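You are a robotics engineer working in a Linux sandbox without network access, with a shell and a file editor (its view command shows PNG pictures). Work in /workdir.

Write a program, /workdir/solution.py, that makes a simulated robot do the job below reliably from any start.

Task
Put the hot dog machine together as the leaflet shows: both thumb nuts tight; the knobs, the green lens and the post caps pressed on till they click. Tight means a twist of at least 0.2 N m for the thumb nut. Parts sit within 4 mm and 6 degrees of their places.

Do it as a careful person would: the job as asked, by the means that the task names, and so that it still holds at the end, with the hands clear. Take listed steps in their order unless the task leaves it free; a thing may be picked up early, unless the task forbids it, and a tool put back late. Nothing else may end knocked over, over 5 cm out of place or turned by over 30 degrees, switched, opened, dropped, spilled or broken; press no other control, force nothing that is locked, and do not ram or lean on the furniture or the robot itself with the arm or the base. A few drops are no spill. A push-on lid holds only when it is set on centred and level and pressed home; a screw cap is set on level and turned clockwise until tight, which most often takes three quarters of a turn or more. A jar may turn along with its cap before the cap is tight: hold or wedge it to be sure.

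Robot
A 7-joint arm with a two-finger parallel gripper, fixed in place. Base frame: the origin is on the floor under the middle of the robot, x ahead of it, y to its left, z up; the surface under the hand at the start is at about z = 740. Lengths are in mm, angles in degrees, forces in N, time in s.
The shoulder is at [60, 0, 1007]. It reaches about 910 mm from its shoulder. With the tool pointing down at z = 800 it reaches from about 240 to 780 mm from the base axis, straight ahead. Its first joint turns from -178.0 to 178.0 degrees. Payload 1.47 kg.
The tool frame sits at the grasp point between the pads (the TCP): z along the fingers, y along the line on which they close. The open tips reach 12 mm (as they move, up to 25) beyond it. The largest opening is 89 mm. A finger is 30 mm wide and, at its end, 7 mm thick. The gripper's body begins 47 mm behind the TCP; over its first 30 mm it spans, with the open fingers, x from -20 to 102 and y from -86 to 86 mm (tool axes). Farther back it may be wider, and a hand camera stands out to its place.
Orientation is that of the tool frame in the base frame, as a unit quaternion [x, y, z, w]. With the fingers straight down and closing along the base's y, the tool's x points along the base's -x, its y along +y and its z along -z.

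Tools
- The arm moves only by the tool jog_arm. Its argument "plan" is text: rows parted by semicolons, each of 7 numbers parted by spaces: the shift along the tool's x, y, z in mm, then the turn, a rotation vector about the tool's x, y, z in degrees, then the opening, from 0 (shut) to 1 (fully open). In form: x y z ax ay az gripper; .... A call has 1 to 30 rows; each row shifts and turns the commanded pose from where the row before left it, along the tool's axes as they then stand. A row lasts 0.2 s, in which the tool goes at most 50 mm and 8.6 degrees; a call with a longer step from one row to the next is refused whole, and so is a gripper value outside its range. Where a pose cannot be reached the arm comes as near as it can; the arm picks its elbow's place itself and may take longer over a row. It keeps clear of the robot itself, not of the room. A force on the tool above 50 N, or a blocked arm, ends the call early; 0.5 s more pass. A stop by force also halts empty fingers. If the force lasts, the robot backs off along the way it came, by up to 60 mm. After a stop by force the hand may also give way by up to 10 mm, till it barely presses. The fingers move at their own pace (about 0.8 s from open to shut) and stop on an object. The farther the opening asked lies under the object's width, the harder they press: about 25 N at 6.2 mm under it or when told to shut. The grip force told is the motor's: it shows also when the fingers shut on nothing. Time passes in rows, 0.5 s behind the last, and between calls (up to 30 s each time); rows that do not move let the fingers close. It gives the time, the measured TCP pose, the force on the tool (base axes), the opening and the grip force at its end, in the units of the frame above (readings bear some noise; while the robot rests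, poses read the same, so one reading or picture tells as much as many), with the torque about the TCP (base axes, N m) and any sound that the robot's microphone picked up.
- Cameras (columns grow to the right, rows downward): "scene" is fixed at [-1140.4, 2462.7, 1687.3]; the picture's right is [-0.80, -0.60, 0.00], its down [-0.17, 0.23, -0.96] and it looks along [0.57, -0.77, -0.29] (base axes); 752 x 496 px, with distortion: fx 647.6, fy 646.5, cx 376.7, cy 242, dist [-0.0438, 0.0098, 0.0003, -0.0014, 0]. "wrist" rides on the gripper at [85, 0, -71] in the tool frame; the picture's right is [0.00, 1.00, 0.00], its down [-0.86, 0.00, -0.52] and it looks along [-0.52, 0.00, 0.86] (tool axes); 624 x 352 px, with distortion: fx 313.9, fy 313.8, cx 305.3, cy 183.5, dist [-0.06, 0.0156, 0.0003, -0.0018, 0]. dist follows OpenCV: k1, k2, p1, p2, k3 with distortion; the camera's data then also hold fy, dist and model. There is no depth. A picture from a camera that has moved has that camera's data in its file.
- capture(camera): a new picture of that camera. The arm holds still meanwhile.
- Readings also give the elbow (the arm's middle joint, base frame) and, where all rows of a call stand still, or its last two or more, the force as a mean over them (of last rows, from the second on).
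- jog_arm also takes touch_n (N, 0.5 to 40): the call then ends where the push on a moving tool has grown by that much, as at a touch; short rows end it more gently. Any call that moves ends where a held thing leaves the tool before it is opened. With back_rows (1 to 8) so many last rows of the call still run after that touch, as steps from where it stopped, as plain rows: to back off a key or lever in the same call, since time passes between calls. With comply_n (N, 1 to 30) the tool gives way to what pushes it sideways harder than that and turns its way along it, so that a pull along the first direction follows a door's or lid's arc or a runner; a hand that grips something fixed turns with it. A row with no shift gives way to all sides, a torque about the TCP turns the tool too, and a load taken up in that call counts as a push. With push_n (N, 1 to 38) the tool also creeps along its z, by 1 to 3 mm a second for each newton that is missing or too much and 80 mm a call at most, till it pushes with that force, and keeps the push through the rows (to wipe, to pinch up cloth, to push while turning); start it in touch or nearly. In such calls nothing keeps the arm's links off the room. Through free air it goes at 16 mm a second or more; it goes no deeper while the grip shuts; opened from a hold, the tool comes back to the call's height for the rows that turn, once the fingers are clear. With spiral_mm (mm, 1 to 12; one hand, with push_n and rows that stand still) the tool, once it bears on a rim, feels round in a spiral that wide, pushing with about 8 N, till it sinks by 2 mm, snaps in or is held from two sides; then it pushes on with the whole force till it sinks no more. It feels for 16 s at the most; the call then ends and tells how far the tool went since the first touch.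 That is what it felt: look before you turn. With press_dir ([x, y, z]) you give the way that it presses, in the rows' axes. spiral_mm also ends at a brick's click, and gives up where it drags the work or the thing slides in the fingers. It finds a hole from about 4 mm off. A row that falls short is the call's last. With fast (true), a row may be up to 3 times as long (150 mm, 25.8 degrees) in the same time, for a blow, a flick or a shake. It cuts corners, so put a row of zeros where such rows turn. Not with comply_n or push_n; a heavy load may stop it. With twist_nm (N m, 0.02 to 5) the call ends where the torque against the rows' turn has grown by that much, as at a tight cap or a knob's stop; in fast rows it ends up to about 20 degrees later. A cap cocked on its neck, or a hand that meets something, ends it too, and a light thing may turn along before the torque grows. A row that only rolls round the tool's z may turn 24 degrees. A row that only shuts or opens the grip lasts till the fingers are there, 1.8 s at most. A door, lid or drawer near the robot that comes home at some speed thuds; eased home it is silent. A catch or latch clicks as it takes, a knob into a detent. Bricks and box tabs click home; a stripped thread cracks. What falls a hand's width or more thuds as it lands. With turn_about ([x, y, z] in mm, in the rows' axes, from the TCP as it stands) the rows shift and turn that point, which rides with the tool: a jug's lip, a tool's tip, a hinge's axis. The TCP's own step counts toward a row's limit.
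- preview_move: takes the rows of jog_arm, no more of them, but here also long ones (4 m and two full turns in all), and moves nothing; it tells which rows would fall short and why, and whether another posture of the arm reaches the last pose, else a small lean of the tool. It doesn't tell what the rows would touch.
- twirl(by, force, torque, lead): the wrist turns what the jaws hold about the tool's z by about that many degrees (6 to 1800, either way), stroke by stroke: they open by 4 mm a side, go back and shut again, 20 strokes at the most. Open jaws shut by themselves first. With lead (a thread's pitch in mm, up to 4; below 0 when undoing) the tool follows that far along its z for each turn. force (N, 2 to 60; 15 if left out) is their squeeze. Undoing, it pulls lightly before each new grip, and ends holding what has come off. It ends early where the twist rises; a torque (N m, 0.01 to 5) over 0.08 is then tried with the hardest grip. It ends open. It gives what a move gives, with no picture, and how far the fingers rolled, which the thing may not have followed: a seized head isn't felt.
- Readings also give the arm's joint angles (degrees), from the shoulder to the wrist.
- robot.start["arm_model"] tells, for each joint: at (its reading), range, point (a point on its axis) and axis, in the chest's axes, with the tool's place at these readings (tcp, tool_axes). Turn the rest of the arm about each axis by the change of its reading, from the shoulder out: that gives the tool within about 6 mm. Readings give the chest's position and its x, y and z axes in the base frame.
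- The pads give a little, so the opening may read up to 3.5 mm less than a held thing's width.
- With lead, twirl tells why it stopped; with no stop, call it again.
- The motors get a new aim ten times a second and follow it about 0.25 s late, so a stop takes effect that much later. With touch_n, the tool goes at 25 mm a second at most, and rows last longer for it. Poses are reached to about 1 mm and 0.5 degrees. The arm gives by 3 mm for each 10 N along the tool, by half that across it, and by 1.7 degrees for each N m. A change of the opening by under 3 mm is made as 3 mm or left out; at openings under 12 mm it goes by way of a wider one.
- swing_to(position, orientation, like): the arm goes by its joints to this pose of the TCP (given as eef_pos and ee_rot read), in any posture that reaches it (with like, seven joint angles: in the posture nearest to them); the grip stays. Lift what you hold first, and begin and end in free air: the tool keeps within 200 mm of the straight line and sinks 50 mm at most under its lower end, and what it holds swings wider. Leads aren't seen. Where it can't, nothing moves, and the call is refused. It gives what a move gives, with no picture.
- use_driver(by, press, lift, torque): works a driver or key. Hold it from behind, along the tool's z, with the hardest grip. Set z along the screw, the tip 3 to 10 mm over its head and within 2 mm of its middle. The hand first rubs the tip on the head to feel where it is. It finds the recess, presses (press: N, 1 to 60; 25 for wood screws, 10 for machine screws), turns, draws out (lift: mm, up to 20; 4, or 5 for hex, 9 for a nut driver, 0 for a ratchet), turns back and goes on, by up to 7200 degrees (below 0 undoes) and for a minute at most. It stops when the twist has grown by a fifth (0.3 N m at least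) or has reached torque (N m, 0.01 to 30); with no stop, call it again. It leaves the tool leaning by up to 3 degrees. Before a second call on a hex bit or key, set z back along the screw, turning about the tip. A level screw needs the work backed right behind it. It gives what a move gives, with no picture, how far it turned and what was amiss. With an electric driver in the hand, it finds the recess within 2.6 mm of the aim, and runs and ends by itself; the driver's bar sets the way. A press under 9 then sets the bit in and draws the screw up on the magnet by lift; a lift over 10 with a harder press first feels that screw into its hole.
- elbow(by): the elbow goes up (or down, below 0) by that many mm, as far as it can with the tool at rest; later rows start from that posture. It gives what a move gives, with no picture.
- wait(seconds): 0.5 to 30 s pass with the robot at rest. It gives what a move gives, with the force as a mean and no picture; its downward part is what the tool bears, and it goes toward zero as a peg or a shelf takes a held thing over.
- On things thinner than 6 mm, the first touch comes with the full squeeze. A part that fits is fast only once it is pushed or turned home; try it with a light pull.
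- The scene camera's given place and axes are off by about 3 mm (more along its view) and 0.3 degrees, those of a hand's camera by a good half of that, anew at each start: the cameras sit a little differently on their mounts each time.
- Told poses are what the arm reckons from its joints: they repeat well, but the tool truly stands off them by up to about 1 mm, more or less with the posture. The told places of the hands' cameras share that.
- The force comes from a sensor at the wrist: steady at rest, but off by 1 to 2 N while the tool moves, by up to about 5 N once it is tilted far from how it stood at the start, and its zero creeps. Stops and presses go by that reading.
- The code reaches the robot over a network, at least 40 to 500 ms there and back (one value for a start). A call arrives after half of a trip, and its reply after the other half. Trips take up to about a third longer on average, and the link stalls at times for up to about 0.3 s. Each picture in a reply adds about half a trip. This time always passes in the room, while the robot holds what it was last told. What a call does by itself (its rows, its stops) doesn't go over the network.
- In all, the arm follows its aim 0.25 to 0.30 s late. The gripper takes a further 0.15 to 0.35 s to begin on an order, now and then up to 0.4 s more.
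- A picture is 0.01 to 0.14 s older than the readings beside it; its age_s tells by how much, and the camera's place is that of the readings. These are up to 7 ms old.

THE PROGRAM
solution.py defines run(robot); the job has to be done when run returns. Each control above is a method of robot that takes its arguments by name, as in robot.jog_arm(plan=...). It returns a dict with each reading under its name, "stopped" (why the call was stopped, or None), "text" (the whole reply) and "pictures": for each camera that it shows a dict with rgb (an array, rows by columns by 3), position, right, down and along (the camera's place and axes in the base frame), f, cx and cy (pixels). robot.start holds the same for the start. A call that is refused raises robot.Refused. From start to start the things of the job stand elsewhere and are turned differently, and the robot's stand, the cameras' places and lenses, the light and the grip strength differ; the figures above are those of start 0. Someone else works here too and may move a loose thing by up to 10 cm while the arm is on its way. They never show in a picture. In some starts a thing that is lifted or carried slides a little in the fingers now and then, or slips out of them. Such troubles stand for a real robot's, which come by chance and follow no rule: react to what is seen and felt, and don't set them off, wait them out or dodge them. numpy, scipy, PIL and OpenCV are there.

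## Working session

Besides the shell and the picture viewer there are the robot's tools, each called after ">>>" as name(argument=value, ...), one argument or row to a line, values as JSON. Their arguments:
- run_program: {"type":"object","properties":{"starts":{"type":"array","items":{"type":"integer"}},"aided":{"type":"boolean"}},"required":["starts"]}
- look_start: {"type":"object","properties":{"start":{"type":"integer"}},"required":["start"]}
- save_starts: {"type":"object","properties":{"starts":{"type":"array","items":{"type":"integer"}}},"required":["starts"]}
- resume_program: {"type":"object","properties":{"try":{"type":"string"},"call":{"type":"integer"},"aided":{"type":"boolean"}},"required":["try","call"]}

Start 0 reads:
time_s: 0.0
eef_pos: [477.1, -218.9, 1041.1]
ee_rot: [0.0, 1.0, 0.0, 0.0]
contact_force: [0.0, 0.0, 0.0]
moment: [0.0, 0.0, 0.0]
opening: 88.8
grasp_force: 0.1
joint angles: [-26.9, -1.6, -0.7, 106.6, 0.0, 75.1, 152.3]
elbow: [99.3, -21.0, 1300.8]
chest position: [0.1, -0.1, 1007.0]
chest axes: [[1.0, -0.0002, 0.0], [0.0002, 1.0, 0.0], [0.0, 0.0, 1.0]]
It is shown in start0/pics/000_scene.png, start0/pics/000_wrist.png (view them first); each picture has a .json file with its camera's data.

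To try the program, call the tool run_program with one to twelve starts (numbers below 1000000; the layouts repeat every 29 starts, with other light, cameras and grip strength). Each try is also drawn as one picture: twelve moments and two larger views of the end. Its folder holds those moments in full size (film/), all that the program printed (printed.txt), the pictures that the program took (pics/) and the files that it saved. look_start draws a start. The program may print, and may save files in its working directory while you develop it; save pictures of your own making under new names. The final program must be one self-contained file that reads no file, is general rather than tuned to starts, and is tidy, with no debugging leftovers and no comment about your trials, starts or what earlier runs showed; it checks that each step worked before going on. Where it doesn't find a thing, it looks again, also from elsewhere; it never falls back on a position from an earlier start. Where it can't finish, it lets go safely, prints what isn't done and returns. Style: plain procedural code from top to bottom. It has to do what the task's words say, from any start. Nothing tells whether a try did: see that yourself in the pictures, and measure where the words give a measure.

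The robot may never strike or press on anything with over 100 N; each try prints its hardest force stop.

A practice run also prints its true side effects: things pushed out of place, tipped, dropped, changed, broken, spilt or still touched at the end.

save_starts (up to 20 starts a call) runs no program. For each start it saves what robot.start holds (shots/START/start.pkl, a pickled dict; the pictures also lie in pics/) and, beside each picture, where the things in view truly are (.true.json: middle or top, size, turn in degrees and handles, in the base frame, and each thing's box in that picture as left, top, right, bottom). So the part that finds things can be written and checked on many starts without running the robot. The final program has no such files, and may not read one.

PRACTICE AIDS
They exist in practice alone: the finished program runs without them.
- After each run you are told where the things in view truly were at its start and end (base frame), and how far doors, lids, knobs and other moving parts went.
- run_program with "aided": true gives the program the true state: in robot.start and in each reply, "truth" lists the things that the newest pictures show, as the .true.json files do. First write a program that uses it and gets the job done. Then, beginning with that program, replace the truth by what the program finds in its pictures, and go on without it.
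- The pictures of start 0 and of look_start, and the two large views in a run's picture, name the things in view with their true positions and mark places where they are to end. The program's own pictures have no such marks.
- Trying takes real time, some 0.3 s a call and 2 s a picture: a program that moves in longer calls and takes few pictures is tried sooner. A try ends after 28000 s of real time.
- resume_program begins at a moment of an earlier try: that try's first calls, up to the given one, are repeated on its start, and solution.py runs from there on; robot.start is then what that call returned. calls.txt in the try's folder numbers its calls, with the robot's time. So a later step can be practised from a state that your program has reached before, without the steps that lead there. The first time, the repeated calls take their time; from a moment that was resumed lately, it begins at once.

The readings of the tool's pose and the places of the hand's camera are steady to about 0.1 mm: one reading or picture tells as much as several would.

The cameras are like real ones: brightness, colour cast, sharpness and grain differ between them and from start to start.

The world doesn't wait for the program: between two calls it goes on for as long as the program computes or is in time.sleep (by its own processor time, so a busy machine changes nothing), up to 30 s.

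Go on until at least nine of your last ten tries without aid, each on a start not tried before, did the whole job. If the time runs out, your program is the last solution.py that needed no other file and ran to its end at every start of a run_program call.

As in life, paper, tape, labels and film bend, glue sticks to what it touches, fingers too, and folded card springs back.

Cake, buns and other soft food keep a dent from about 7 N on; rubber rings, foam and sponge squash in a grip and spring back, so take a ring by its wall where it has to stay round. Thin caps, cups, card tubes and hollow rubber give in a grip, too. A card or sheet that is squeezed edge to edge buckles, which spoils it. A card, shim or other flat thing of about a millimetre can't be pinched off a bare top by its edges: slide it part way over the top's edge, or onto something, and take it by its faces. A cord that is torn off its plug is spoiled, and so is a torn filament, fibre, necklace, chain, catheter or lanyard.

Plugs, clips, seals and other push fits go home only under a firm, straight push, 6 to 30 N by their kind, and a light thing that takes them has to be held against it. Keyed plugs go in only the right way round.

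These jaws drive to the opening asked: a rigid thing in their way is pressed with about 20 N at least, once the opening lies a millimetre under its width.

```bash
cd /workdir; ls -laR . | head -50; cat start0/pics/*.json; nproc; free -g; python3 -c "import numpy, scipy, cv2, PIL; print(numpy.__version__, scipy.__version__, cv2.__version__, PIL.__version__)"; pip list 2>/dev/null
```

```text
.:
total 16
drwxr-xr-x  4 agent agent 4096 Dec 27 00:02 .
drwxr-xr-x 22 root  root  4096 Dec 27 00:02 ..
drwxr-xr-x  2 agent agent 4096 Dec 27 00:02 pics
drwxr-xr-x  3 agent agent 4096 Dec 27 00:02 start0

./pics:
total 8
drwxr-xr-x 2 agent agent 4096 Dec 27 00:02 .
drwxr-xr-x 4 agent agent 4096 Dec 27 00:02 ..

./start0:
total 12
drwxr-xr-x 3 agent agent 4096 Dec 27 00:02 .
drwxr-xr-x 4 agent agent 4096 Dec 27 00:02 ..
drwxr-xr-x 2 agent agent 4096 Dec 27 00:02 pics

./start0/pics:
total 736
drwxr-xr-x 2 agent agent   4096 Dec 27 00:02 .
drwxr-xr-x 3 agent agent   4096 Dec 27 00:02 ..
-rw-r--r-- 1 agent agent    279 Jan  1  1970 000_scene.json
-rw-r--r-- 1 agent agent 485888 Jan  1  1970 000_scene.png
-rw-r--r-- 1 agent agent    269 Jan  1  1970 000_wrist.json
-rw-r--r-- 1 agent agent 248298 Jan  1  1970 000_wrist.png
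{"position": [-1140.4, 2462.7, 1687.3], "right": [-0.8037, -0.5951, 0.0], "down": [-0.1699, 0.2295, -0.9584], "along": [0.5703, -0.7702, -0.2856], "f": 647.6, "cx": 376.7, "cy": 242.0, "fy": 646.5, "dist": [-0.0438, 0.0098, 0.0003, -0.0014, 0], "model": "radial", "age_s": 0.092}{"position": [392.8, -219.5, 1112.4], "right": [-0.0003, 1.0, -0.0002], "down": [0.8561, 0.0003, 0.5168], "along": [0.5168, 0.0, -0.8561], "f": 313.9, "cx": 305.3, "cy": 183.5, "fy": 313.8, "dist": [-0.06, 0.0156, 0.0003, -0.0018, 0], "model": "radial", "age_s": 0.029}2
               total        used        free      shared  buff/cache   available
Mem:               3           0           3           0           0           3
Swap:              0           0           0
2.3.5 1.16.1 4.12.0 12.3.0
```

View /workdir/start0/pics/000_scene.png

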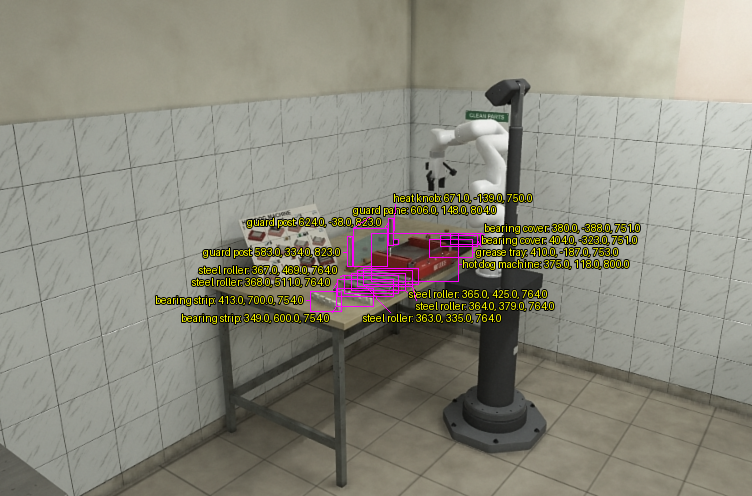

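View /workdir/start0/pics/000_wrist.png

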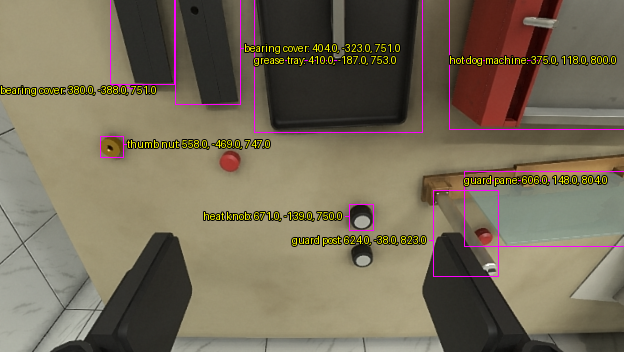

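>>> save_starts(
  starts=[0,1,2,3,4,5,6,7,8,9,10,11,12,13,14,15,16,17,18,19],
)

```text
shots/0: start.pkl, pics/000_scene.true.json, pics/000_wrist.true.json
shots/1: start.pkl, pics/000_scene.true.json, pics/000_wrist.true.json
shots/2: start.pkl, pics/000_scene.true.json, pics/000_wrist.true.json
shots/3: start.pkl, pics/000_scene.true.json, pics/000_wrist.true.json
shots/4: start.pkl, pics/000_scene.true.json, pics/000_wrist.true.json
shots/5: start.pkl, pics/000_scene.true.json, pics/000_wrist.true.json
shots/6: start.pkl, pics/000_scene.true.json, pics/000_wrist.true.json
shots/7: start.pkl, pics/000_scene.true.json, pics/000_wrist.true.json
shots/8: start.pkl, pics/000_scene.true.json, pics/000_wrist.true.json
shots/9: start.pkl, pics/000_scene.true.json, pics/000_wrist.true.json
shots/10: start.pkl, pics/000_scene.true.json, pics/000_wrist.true.json
shots/11: start.pkl, pics/000_scene.true.json, pics/000_wrist.true.json
shots/12: start.pkl, pics/000_scene.true.json, pics/000_wrist.true.json
shots/13: start.pkl, pics/000_scene.true.json, pics/000_wrist.true.json
shots/14: start.pkl, pics/000_scene.true.json, pics/000_wrist.true.json
shots/15: start.pkl, pics/000_scene.true.json, pics/000_wrist.true.json
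shots/16: start.pkl, pics/000_scene.true.json, pics/000_wrist.true.json
shots/17: start.pkl, pics/000_scene.true.json, pics/000_wrist.true.json
shots/18: start.pkl, pics/000_scene.true.json, pics/000_wrist.true.json
shots/19: start.pkl, pics/000_scene.true.json, pics/000_wrist.true.json
```

>>> look_start(
  start=1,
)

```text
time_s: 0.0
eef_pos: [350.0, 113.2, 1117.6]
ee_rot: [0.0, 1.0, 0.0, -0.001]
contact_force: [0.0, 0.0, 0.0]
moment: [0.0, 0.0, 0.0]
opening: 88.7
grasp_force: 0.1
joint angles: [68.4, -38.7, -30.2, 119.9, -18.3, 94.5, -137.5]
elbow: [30.2, -146.9, 1263.9]
chest position: [-0.1, -0.0, 1007.1]
chest axes: [[1.0, -0.0002, 0.0], [0.0002, 1.0, 0.0], [0.0, 0.0, 1.0]]
pictures: runs/002_start1/pics/000_scene.png, runs/002_start1/pics/000_wrist.png
```

```bash
cd /workdir; ls -R shots/0 runs; cat shots/0/pics/000_scene.true.json; echo; cat shots/0/pics/000_wrist.true.json; python3 -c "
import pickle
d=pickle.load(open('shots/0/start.pkl','rb'))
for k,v in d.items():
    if k=='pictures':
        for c,p in v.items(): print(c,{a:(b if a!='rgb' else b.shape) for a,b in p.items()})
    else: print(k,v)
"
```

```text
runs:
002_start1

runs/002_start1:
pics

runs/002_start1/pics:
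000_scene.json
000_scene.png
000_wrist.json
000_wrist.png

shots/0:
pics
start.pkl

shots/0/pics:
000_scene.json
000_scene.png
000_scene.true.json
000_wrist.json
000_wrist.png
000_wrist.true.json
{"time_s": 0.0, "things": [{"name": "hot dog machine", "centre": [375.0, 118.0, 800.0], "size": [330.0, 255.0, 121.0], "yaw": -90.0, "tilt": 0, "foot_top_z": [740.0, 861.0], "box": [371, 233, 458, 281]}, {"name": "grease tray", "centre": [410.0, -187.0, 753.0], "size": [242.0, 162.0, 26.0], "yaw": -177.0, "tilt": 0, "foot_top_z": [740.0, 766.0], "box": [429, 239, 472, 257]}, {"name": "steel roller", "centre": [368.0, 511.0, 764.0], "size": [282.0, 24.0, 24.0], "yaw": -1.0, "tilt": 5, "foot_top_z": [751.0, 777.0], "box": [337, 279, 393, 296]}, {"name": "steel roller", "centre": [367.0, 469.0, 764.0], "size": [282.0, 24.0, 24.0], "yaw": -1.0, "tilt": 5, "foot_top_z": [751.0, 777.0], "box": [344, 275, 398, 293]}, {"name": "steel roller", "centre": [365.0, 425.0, 764.0], "size": [282.0, 24.0, 24.0], "yaw": -1.0, "tilt": 5, "foot_top_z": [751.0, 777.0], "box": [351, 273, 405, 290]}, {"name": "steel roller", "centre": [364.0, 379.0, 764.0], "size": [282.0, 24.0, 24.0], "yaw": -1.0, "tilt": 5, "foot_top_z": [751.0, 777.0], "box": [357, 270, 412, 286]}, {"name": "steel roller", "centre": [363.0, 335.0, 764.0], "size": [282.0, 24.0, 24.0], "yaw": -1.0, "tilt": 5, "foot_top_z": [751.0, 777.0], "box": [363, 268, 418, 284]}, {"name": "bearing strip", "centre": [413.0, 700.0, 754.0], "size": [12.0, 176.0, 28.0], "yaw": 80.0, "tilt": 0, "foot_top_z": [740.0, 768.0], "box": [310, 291, 341, 311]}, {"name": "bearing cover", "centre": [404.0, -323.0, 751.0], "size": [42.0, 190.0, 23.0], "yaw": -86.0, "tilt": 0, "foot_top_z": [740.0, 763.0], "box": [440, 235, 477, 246]}, {"name": "guard post", "centre":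 [583.0, 334.0, 823.0], "size": [18.0, 18.0, 150.0], "yaw": 96.0, "tilt": 0, "foot_top_z": [748.0, 898.0], "box": [347, 236, 352, 266]}, {"name": "bearing strip", "centre": [349.0, 600.0, 754.0], "size": [12.0, 176.0, 28.0], "yaw": 88.0, "tilt": 0, "foot_top_z": [740.0, 768.0], "box": [336, 288, 373, 306]}, {"name": "bearing cover", "centre": [380.0, -388.0, 751.0], "size": [42.0, 190.0, 23.0], "yaw": -90.0, "tilt": 0, "foot_top_z": [740.0, 763.0], "box": [450, 233, 480, 244]}, {"name": "guard post", "centre": [624.0, -38.0, 823.0], "size": [18.0, 18.0, 150.0], "yaw": -84.0, "tilt": 0, "foot_top_z": [748.0, 898.0], "box": [388, 218, 393, 245]}, {"name": "guard pane", "centre": [606.0, 148.0, 804.0], "size": [296.0, 4.0, 112.0], "yaw": -84.0, "tilt": 3, "foot_top_z": [748.0, 860.0], "box": [353, 228, 387, 266]}, {"name": "thumb nut", "centre": [558.0, -469.0, 747.0], "size": [26.0, 26.0, 14.0], "yaw": 118.0, "tilt": 0, "foot_top_z": [740.0, 754.0]}, {"name": "heat knob", "centre": [671.0, -139.0, 750.0], "size": [34.0, 34.0, 20.0], "yaw": 147.0, "tilt": 0, "foot_top_z": [740.0, 760.0], "box": [393, 239, 398, 244]}]}
{"time_s": 0.0, "things": [{"name": "hot dog machine", "centre": [375.0, 118.0, 800.0], "size": [330.0, 255.0, 121.0], "yaw": -90.0, "tilt": 0, "foot_top_z": [740.0, 861.0], "box": [449, -6, 634, 129]}, {"name": "grease tray", "centre": [410.0, -187.0, 753.0], "size": [242.0, 162.0, 26.0], "yaw": -177.0, "tilt": 0, "foot_top_z": [740.0, 766.0], "box": [254, -8, 422, 132]}, {"name": "steel roller", "centre": [368.0, 511.0, 764.0], "size": [282.0, 24.0, 24.0], "yaw": -1.0, "tilt": 5, "foot_top_z": [751.0, 777.0]}, {"name": "steel roller", "centre": [367.0, 469.0, 764.0], "size": [282.0, 24.0, 24.0], "yaw": -1.0, "tilt": 5, "foot_top_z": [751.0, 777.0]}, {"name":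 "steel roller", "centre": [365.0, 425.0, 764.0], "size": [282.0, 24.0, 24.0], "yaw": -1.0, "tilt": 5, "foot_top_z": [751.0, 777.0]}, {"name": "steel roller", "centre": [364.0, 379.0, 764.0], "size": [282.0, 24.0, 24.0], "yaw": -1.0, "tilt": 5, "foot_top_z": [751.0, 777.0]}, {"name": "steel roller", "centre": [363.0, 335.0, 764.0], "size": [282.0, 24.0, 24.0], "yaw": -1.0, "tilt": 5, "foot_top_z": [751.0, 777.0]}, {"name": "bearing strip", "centre": [413.0, 700.0, 754.0], "size": [12.0, 176.0, 28.0], "yaw": 80.0, "tilt": 0, "foot_top_z": [740.0, 768.0]}, {"name": "bearing cover", "centre": [404.0, -323.0, 751.0], "size": [42.0, 190.0, 23.0], "yaw": -86.0, "tilt": 0, "foot_top_z": [740.0, 763.0], "box": [175, -8, 240, 104]}, {"name": "guard post", "centre": [583.0, 334.0, 823.0], "size": [18.0, 18.0, 150.0], "yaw": 96.0, "tilt": 0, "foot_top_z": [748.0, 898.0]}, {"name": "bearing strip", "centre": [349.0, 600.0, 754.0], "size": [12.0, 176.0, 28.0], "yaw": 88.0, "tilt": 0, "foot_top_z": [740.0, 768.0]}, {"name": "bearing cover", "centre": [380.0, -388.0, 751.0], "size": [42.0, 190.0, 23.0], "yaw": -90.0, "tilt": 0, "foot_top_z": [740.0, 763.0], "box": [110, -7, 174, 84]}, {"name": "guard post", "centre": [624.0, -38.0, 823.0], "size": [18.0, 18.0, 150.0], "yaw": -84.0, "tilt": 0, "foot_top_z": [748.0, 898.0], "box": [433, 190, 498, 276]}, {"name": "guard pane", "centre": [606.0, 148.0, 804.0], "size": [296.0, 4.0, 112.0], "yaw": -84.0, "tilt": 3, "foot_top_z": [748.0, 860.0], "box": [464, 171, 634, 246]}, {"name": "thumb nut", "centre": [558.0, -469.0, 747.0], "size": [26.0, 26.0, 14.0], "yaw": 118.0, "tilt": 0, "foot_top_z": [740.0, 754.0], "box": [100, 136, 123, 157]}, {"name": "heat knob", "centre": [671.0, -139.0, 750.0], "size": [34.0, 34.0, 20.0], "yaw": 147.0, "tilt":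 0, "foot_top_z": [740.0, 760.0], "box": [349, 204, 373, 230]}]}stopped None
text time_s: 0.0
eef_pos: [477.1, -218.9, 1041.1]
ee_rot: [0.0, 1.0, 0.0, 0.0]
contact_force: [0.0, 0.0, 0.0]
moment: [0.0, 0.0, 0.0]
opening: 88.8
grasp_force: 0.1
joint angles: [-26.9, -1.6, -0.7, 106.6, 0.0, 75.1, 152.3]
elbow: [99.3, -21.0, 1300.8]
chest position: [0.1, -0.1, 1007.0]
chest axes: [[1.0, -0.0002, 0.0], [0.0002, 1.0, 0.0], [0.0, 0.0, 1.0]]
time_s 0.0
eef_pos [477.1, -218.9, 1041.1]
ee_rot [0.0, 1.0, 0.0, 0.0]
contact_force [0.0, 0.0, 0.0]
moment [0.0, 0.0, 0.0]
opening 88.8
grasp_force 0.1
joint angles [-26.9, -1.6, -0.7, 106.6, 0.0, 75.1, 152.3]
elbow [99.3, -21.0, 1300.8]
chest position [0.1, -0.1, 1007.0]
chest axes [[1.0, -0.0002, 0.0], [0.0002, 1.0, 0.0], [0.0, 0.0, 1.0]]
scene {'position': array([-1140.4,  2462.7,  1687.3]), 'right': array([-0.8037, -0.5951,  0.    ]), 'down': array([-0.1699,  0.2295, -0.9584]), 'along': array([ 0.5703, -0.7702, -0.2856]), 'f': 647.6, 'cx': 376.7, 'cy': 242.0, 'fy': 646.5, 'dist': array([-0.0438,  0.0098,  0.0003, -0.0014,  0.    ]), 'model': 'radial', 'age_s': 0.092, 'rgb': (496, 752, 3)}
wrist {'position': array([ 392.8, -219.5, 1112.4]), 'right': array([-3.e-04,  1.e+00, -2.e-04]), 'down': array([8.561e-01, 3.000e-04, 5.168e-01]), 'along': array([ 0.5168,  0.    , -0.8561]), 'f': 313.9, 'cx': 305.3, 'cy': 183.5, 'fy': 313.8, 'dist': array([-0.06  ,  0.0156,  0.0003, -0.0018,  0.    ]), 'model': 'radial', 'age_s': 0.029, 'rgb': (352, 624, 3)}
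arm_model {'at': [-26.91, -1.63, -0.74, 106.58, -0.04, 75.07, 152.35], 'range': [[-175.0, 175.0], [-116.0, 118.0], [-175.0, 175.0], [-3.0, 181.0], [-175.0, 175.0], [-95.0, 178.0], [-175.0, 175.0]], 'point': [[60.0, 0.0, 0.0], [60.0, 0.0, 0.0], [52.6, 3.8, 292.9], [99.0, -20.6, 294.4], [409.9, -183.4, 280.9], [409.9, -183.4, 280.9], [477.2, -218.7, 183.8]], 'axis': [[0.0, 0.0, 1.0], [0.4525, 0.8917, 0.0], [-0.0254, 0.0129, 0.9996], [0.464, 0.8858, 0.0004], [0.8559, -0.4482, -0.258], [0.4639, 0.8859, -0.0003], [-0.0006, -0.0001, -1.0]], 'slides': [False, False, False, False, False, False, False], 'tcp': [477.1, -218.7, 34.0], 'tool_axes': [[-1.0, -0.0003, 0.0006], [-0.0003, 1.0, -0.0001], [-0.0006, -0.0001, -1.0]]}
```

View /workdir/runs/002_start1/pics/000_scene.png

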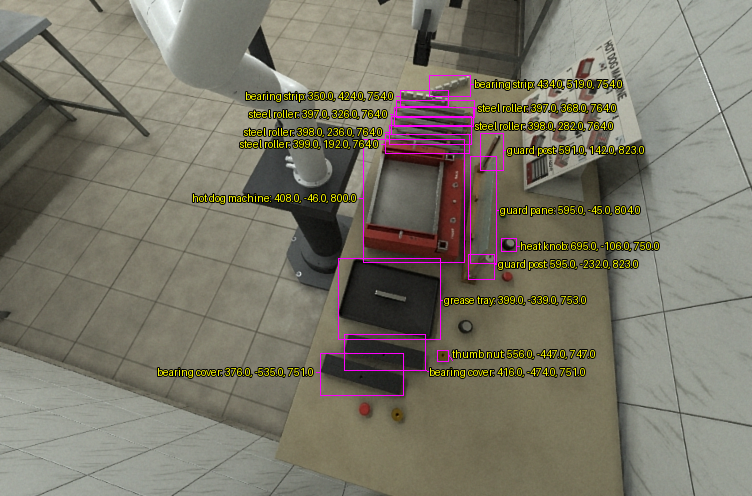

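View /workdir/runs/002_start1/pics/000_wrist.png

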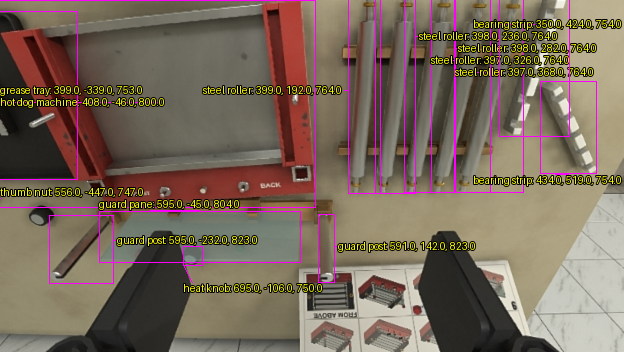

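```bash
cd /workdir; mkdir -p tmp; cat > mont.py <<'E'
import sys, pickle, numpy as np, cv2
from PIL import Image
def mont(ims, cols, out, scale=1.0, labels=None):
    ims=[cv2.resize(i,None,fx=scale,fy=scale,interpolation=cv2.INTER_AREA if scale<1 else cv2.INTER_CUBIC) if scale!=1 else i.copy() for i in ims]
    h=max(i.shape[0] for i in ims); w=max(i.shape[1] for i in ims)
    rows=(len(ims)+cols-1)//cols
    M=np.zeros((rows*h,cols*w,3),np.uint8)
    for k,i in enumerate(ims):
        i=np.ascontiguousarray(i)
        if labels: cv2.putText(i,str(labels[k]),(4,16),0,0.55,(255,255,0),2)
        M[k//cols*h:k//cols*h+i.shape[0],k%cols*w:k%cols*w+i.shape[1]]=i
    Image.fromarray(M).save(out)
E
python3 -c "
from mont import *
D=[pickle.load(open(f'shots/{s}/start.pkl','rb')) for s in range(20)]
mont([d['pictures']['scene']['rgb'] for d in D],4,'tmp/scenes.png',0.62,list(map(str,range(20))))
mont([d['pictures']['wrist']['rgb'] for d in D],4,'tmp/wrists.png',0.75,list(map(str,range(20))))
for d in D:
    w=d['pictures']['wrist'];s=d['pictures']['scene']
    print(d['eef_pos'],d['ee_rot'],d['joint angles'],d['chest position'],w['f'],w['cx'],w['cy'],w['dist'],w['rgb'].shape,s['position'],s['rgb'].shape)
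"
```

```text
[477.1, -218.9, 1041.1] [0.0, 1.0, 0.0, 0.0] [-26.9, -1.6, -0.7, 106.6, 0.0, 75.1, 152.3] [0.1, -0.1, 1007.0] 313.9 305.3 183.5 [-0.06    0.0156  0.0003 -0.0018  0.    ] (352, 624, 3) [-1140.4  2462.7  1687.3] (496, 752, 3)
[350.0, 113.2, 1117.6] [0.0, 1.0, 0.0, -0.001] [68.4, -38.7, -30.2, 119.9, -18.3, 94.5, -137.5] [-0.1, -0.0, 1007.1] 313.9 305.3 183.5 [-0.06    0.0156  0.0003 -0.0018  0.    ] (352, 624, 3) [ 400. -500. 1462.] (496, 752, 3)
[391.5, 100.7, 1048.9] [0.0, 1.0, -0.001, 0.002] [63.8, -33.8, -35.7, 127.6, -19.3, 81.4, -144.1] [0.1, -0.0, 1007.0] 313.9 305.3 183.5 [-0.06    0.0156  0.0003 -0.0018  0.    ] (352, 624, 3) [-2442.7  2358.5  2291.1] (496, 752, 3)
[366.5, -283.7, 1103.1] [0.0, 1.0, -0.001, 0.001] [-32.6, -11.7, -8.9, 106.9, -1.9, 84.6, 138.9] [-0.0, 0.0, 1007.1] 313.9 305.3 183.5 [-0.06    0.0156  0.0003 -0.0018  0.    ] (352, 624, 3) [-1023.6  2605.2  2050.3] (496, 752, 3)
[273.8, -391.5, 1051.9] [0.001, 1.0, 0.0, 0.0] [-60.5, -6.5, -0.7, 110.1, -0.1, 76.4, 118.8] [-0.1, 0.0, 1007.1] 313.9 305.3 183.5 [-0.06    0.0156  0.0003 -0.0018  0.    ] (352, 624, 3) [-2816.5  2406.4  2023.9] (496, 752, 3)
[364.1, -51.5, 1079.9] [0.0, 1.0, 0.001, 0.0] [68.4, -59.5, -43.0, 124.9, -37.1, 103.0, -146.7] [-0.1, -0.0, 1007.1] 313.9 305.3 183.5 [-0.06    0.0156  0.0003 -0.0018  0.    ] (352, 624, 3) [1031.3 2180.7 1914.4] (496, 752, 3)
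[406.8, -23.1, 1116.4] [0.0, 1.0, 0.0, 0.0] [-90.4, -54.4, 47.3, 112.4, 38.6, 106.7, 134.8] [-0.0, 0.1, 1006.9] 313.9 305.3 183.5 [-0.06    0.0156  0.0003 -0.0018  0.    ] (352, 624, 3) [-503.6 2419.5 2001.1] (496, 752, 3)
[370.2, -277.7, 1108.4] [0.0, 1.0, 0.0, 0.0] [-34.4, -11.6, -6.5, 106.0, -1.3, 85.5, 139.4] [0.1, 0.1, 1007.1] 313.9 305.3 183.5 [-0.06    0.0156  0.0003 -0.0018  0.    ] (352, 624, 3) [-664.7 2404.  2099. ] (496, 752, 3)
[409.6, -71.7, 1085.5] [0.0, 1.0, 0.0, 0.0] [-94.5, -52.6, 50.1, 117.1, 38.3, 100.2, 129.5] [0.1, 0.0, 1006.9] 313.9 305.3 183.5 [-0.06    0.0156  0.0003 -0.0018  0.    ] (352, 624, 3) [-149.1 1754.9 2288.2] (496, 752, 3)
[378.6, 11.7, 1091.9] [0.0, 1.0, 0.0, 0.002] [76.8, -53.8, -43.0, 122.0, -34.2, 100.7, -139.4] [-0.1, 0.0, 1007.2] 313.9 305.3 183.5 [-0.06    0.0156  0.0003 -0.0018  0.    ] (352, 624, 3) [-464.3 2287.7 2341.9] (496, 752, 3)
[531.7, -49.7, 1037.7] [0.001, 1.0, 0.0, 0.0] [-110.0, -47.3, 74.4, 103.0, 45.1, 92.3, 140.0] [0.1, -0.0, 1007.2] 313.9 305.3 183.5 [-0.06    0.0156  0.0003 -0.0018  0.    ] (352, 624, 3) [ 400. -650. 1462.] (496, 752, 3)
[377.3, 31.8, 1116.9] [0.0, 1.0, 0.0, 0.0] [67.3, -43.4, -37.8, 118.3, -25.1, 97.7, -145.6] [0.0, 0.1, 1007.1] 313.9 305.3 183.5 [-0.06    0.0156  0.0003 -0.0018  0.    ] (352, 624, 3) [-411.9 2059.8 1793.9] (496, 752, 3)
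[442.1, -135.8, 1037.3] [0.0, 1.0, 0.0, 0.0] [-44.8, -15.5, 22.3, 120.1, 6.0, 74.3, 155.1] [-0.1, 0.0, 1007.2] 313.9 305.3 183.5 [-0.06    0.0156  0.0003 -0.0018  0.    ] (352, 624, 3) [-538.9 1954.4 2104.6] (496, 752, 3)
[391.8, -3.2, 1064.3] [0.0, 1.0, 0.0, 0.0] [81.8, -59.8, -47.8, 124.0, -40.8, 101.6, -137.0] [0.1, -0.2, 1007.0] 313.9 305.3 183.5 [-0.06    0.0156  0.0003 -0.0018  0.    ] (352, 624, 3) [-1609.1  2439.2  2204.2] (496, 752, 3)
[365.5, -359.6, 1046.3] [-0.001, 1.0, -0.001, 0.0] [-49.0, -1.6, -0.6, 105.6, -0.1, 75.9, 130.3] [-0.0, -0.2, 1006.9] 313.9 305.3 183.5 [-0.06    0.0156  0.0003 -0.0018  0.    ] (352, 624, 3) [-1753.7  2447.7  2091.2] (496, 752, 3)
[392.9, 167.9, 1014.4] [0.001, 1.0, 0.0, 0.0] [65.9, -24.8, -33.2, 128.9, -13.9, 72.7, -140.5] [0.1, 0.1, 1006.9] 313.9 305.3 183.5 [-0.06    0.0156  0.0003 -0.0018  0.    ] (352, 624, 3) [-724.3 2509.1 1840.5] (496, 752, 3)
[391.3, 247.3, 1060.6] [0.001, 1.0, -0.001, -0.001] [43.5, -12.8, -5.9, 114.9, -1.4, 77.9, -141.9] [0.1, -0.1, 1006.9] 313.9 305.3 183.5 [-0.06    0.0156  0.0003 -0.0018  0.    ] (352, 624, 3) [-1860.2   989.6  2151.7] (496, 752, 3)
[381.0, 91.4, 1065.6] [0.0, 1.0, 0.0, 0.0] [68.2, -38.6, -37.2, 126.3, -22.2, 86.4, -141.1] [0.1, -0.2, 1006.8] 313.9 305.3 183.5 [-0.06    0.0156  0.0003 -0.0018  0.    ] (352, 624, 3) [ 220.1 -500.  1461.8] (496, 752, 3)
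[450.9, -285.7, 1038.9] [0.0, 1.0, 0.0, 0.001] [-33.8, 0.9, -2.4, 104.0, 0.1, 75.0, 143.8] [-0.1, 0.1, 1006.8] 313.9 305.3 183.5 [-0.06    0.0156  0.0003 -0.0018  0.    ] (352, 624, 3) [  50. -650. 1302.] (496, 752, 3)
[362.1, 130.8, 1056.2] [0.0, 1.0, 0.0, 0.0] [62.1, -34.7, -28.8, 129.1, -16.0, 82.4, -140.1] [-0.1, 0.0, 1007.0] 313.9 305.3 183.5 [-0.06    0.0156  0.0003 -0.0018  0.    ] (352, 624, 3) [ 157.8 1626.1 1729.6] (496, 752, 3)
```

>>> save_starts(
  starts=[20,21,22,23,24,25,26,27,28],
)

```text
shots/20: start.pkl, pics/000_scene.true.json, pics/000_wrist.true.json
shots/21: start.pkl, pics/000_scene.true.json, pics/000_wrist.true.json
shots/22: start.pkl, pics/000_scene.true.json, pics/000_wrist.true.json
shots/23: start.pkl, pics/000_scene.true.json, pics/000_wrist.true.json
shots/24: start.pkl, pics/000_scene.true.json, pics/000_wrist.true.json
shots/25: start.pkl, pics/000_scene.true.json, pics/000_wrist.true.json
shots/26: start.pkl, pics/000_scene.true.json, pics/000_wrist.true.json
shots/27: start.pkl, pics/000_scene.true.json, pics/000_wrist.true.json
shots/28: start.pkl, pics/000_scene.true.json, pics/000_wrist.true.json
```

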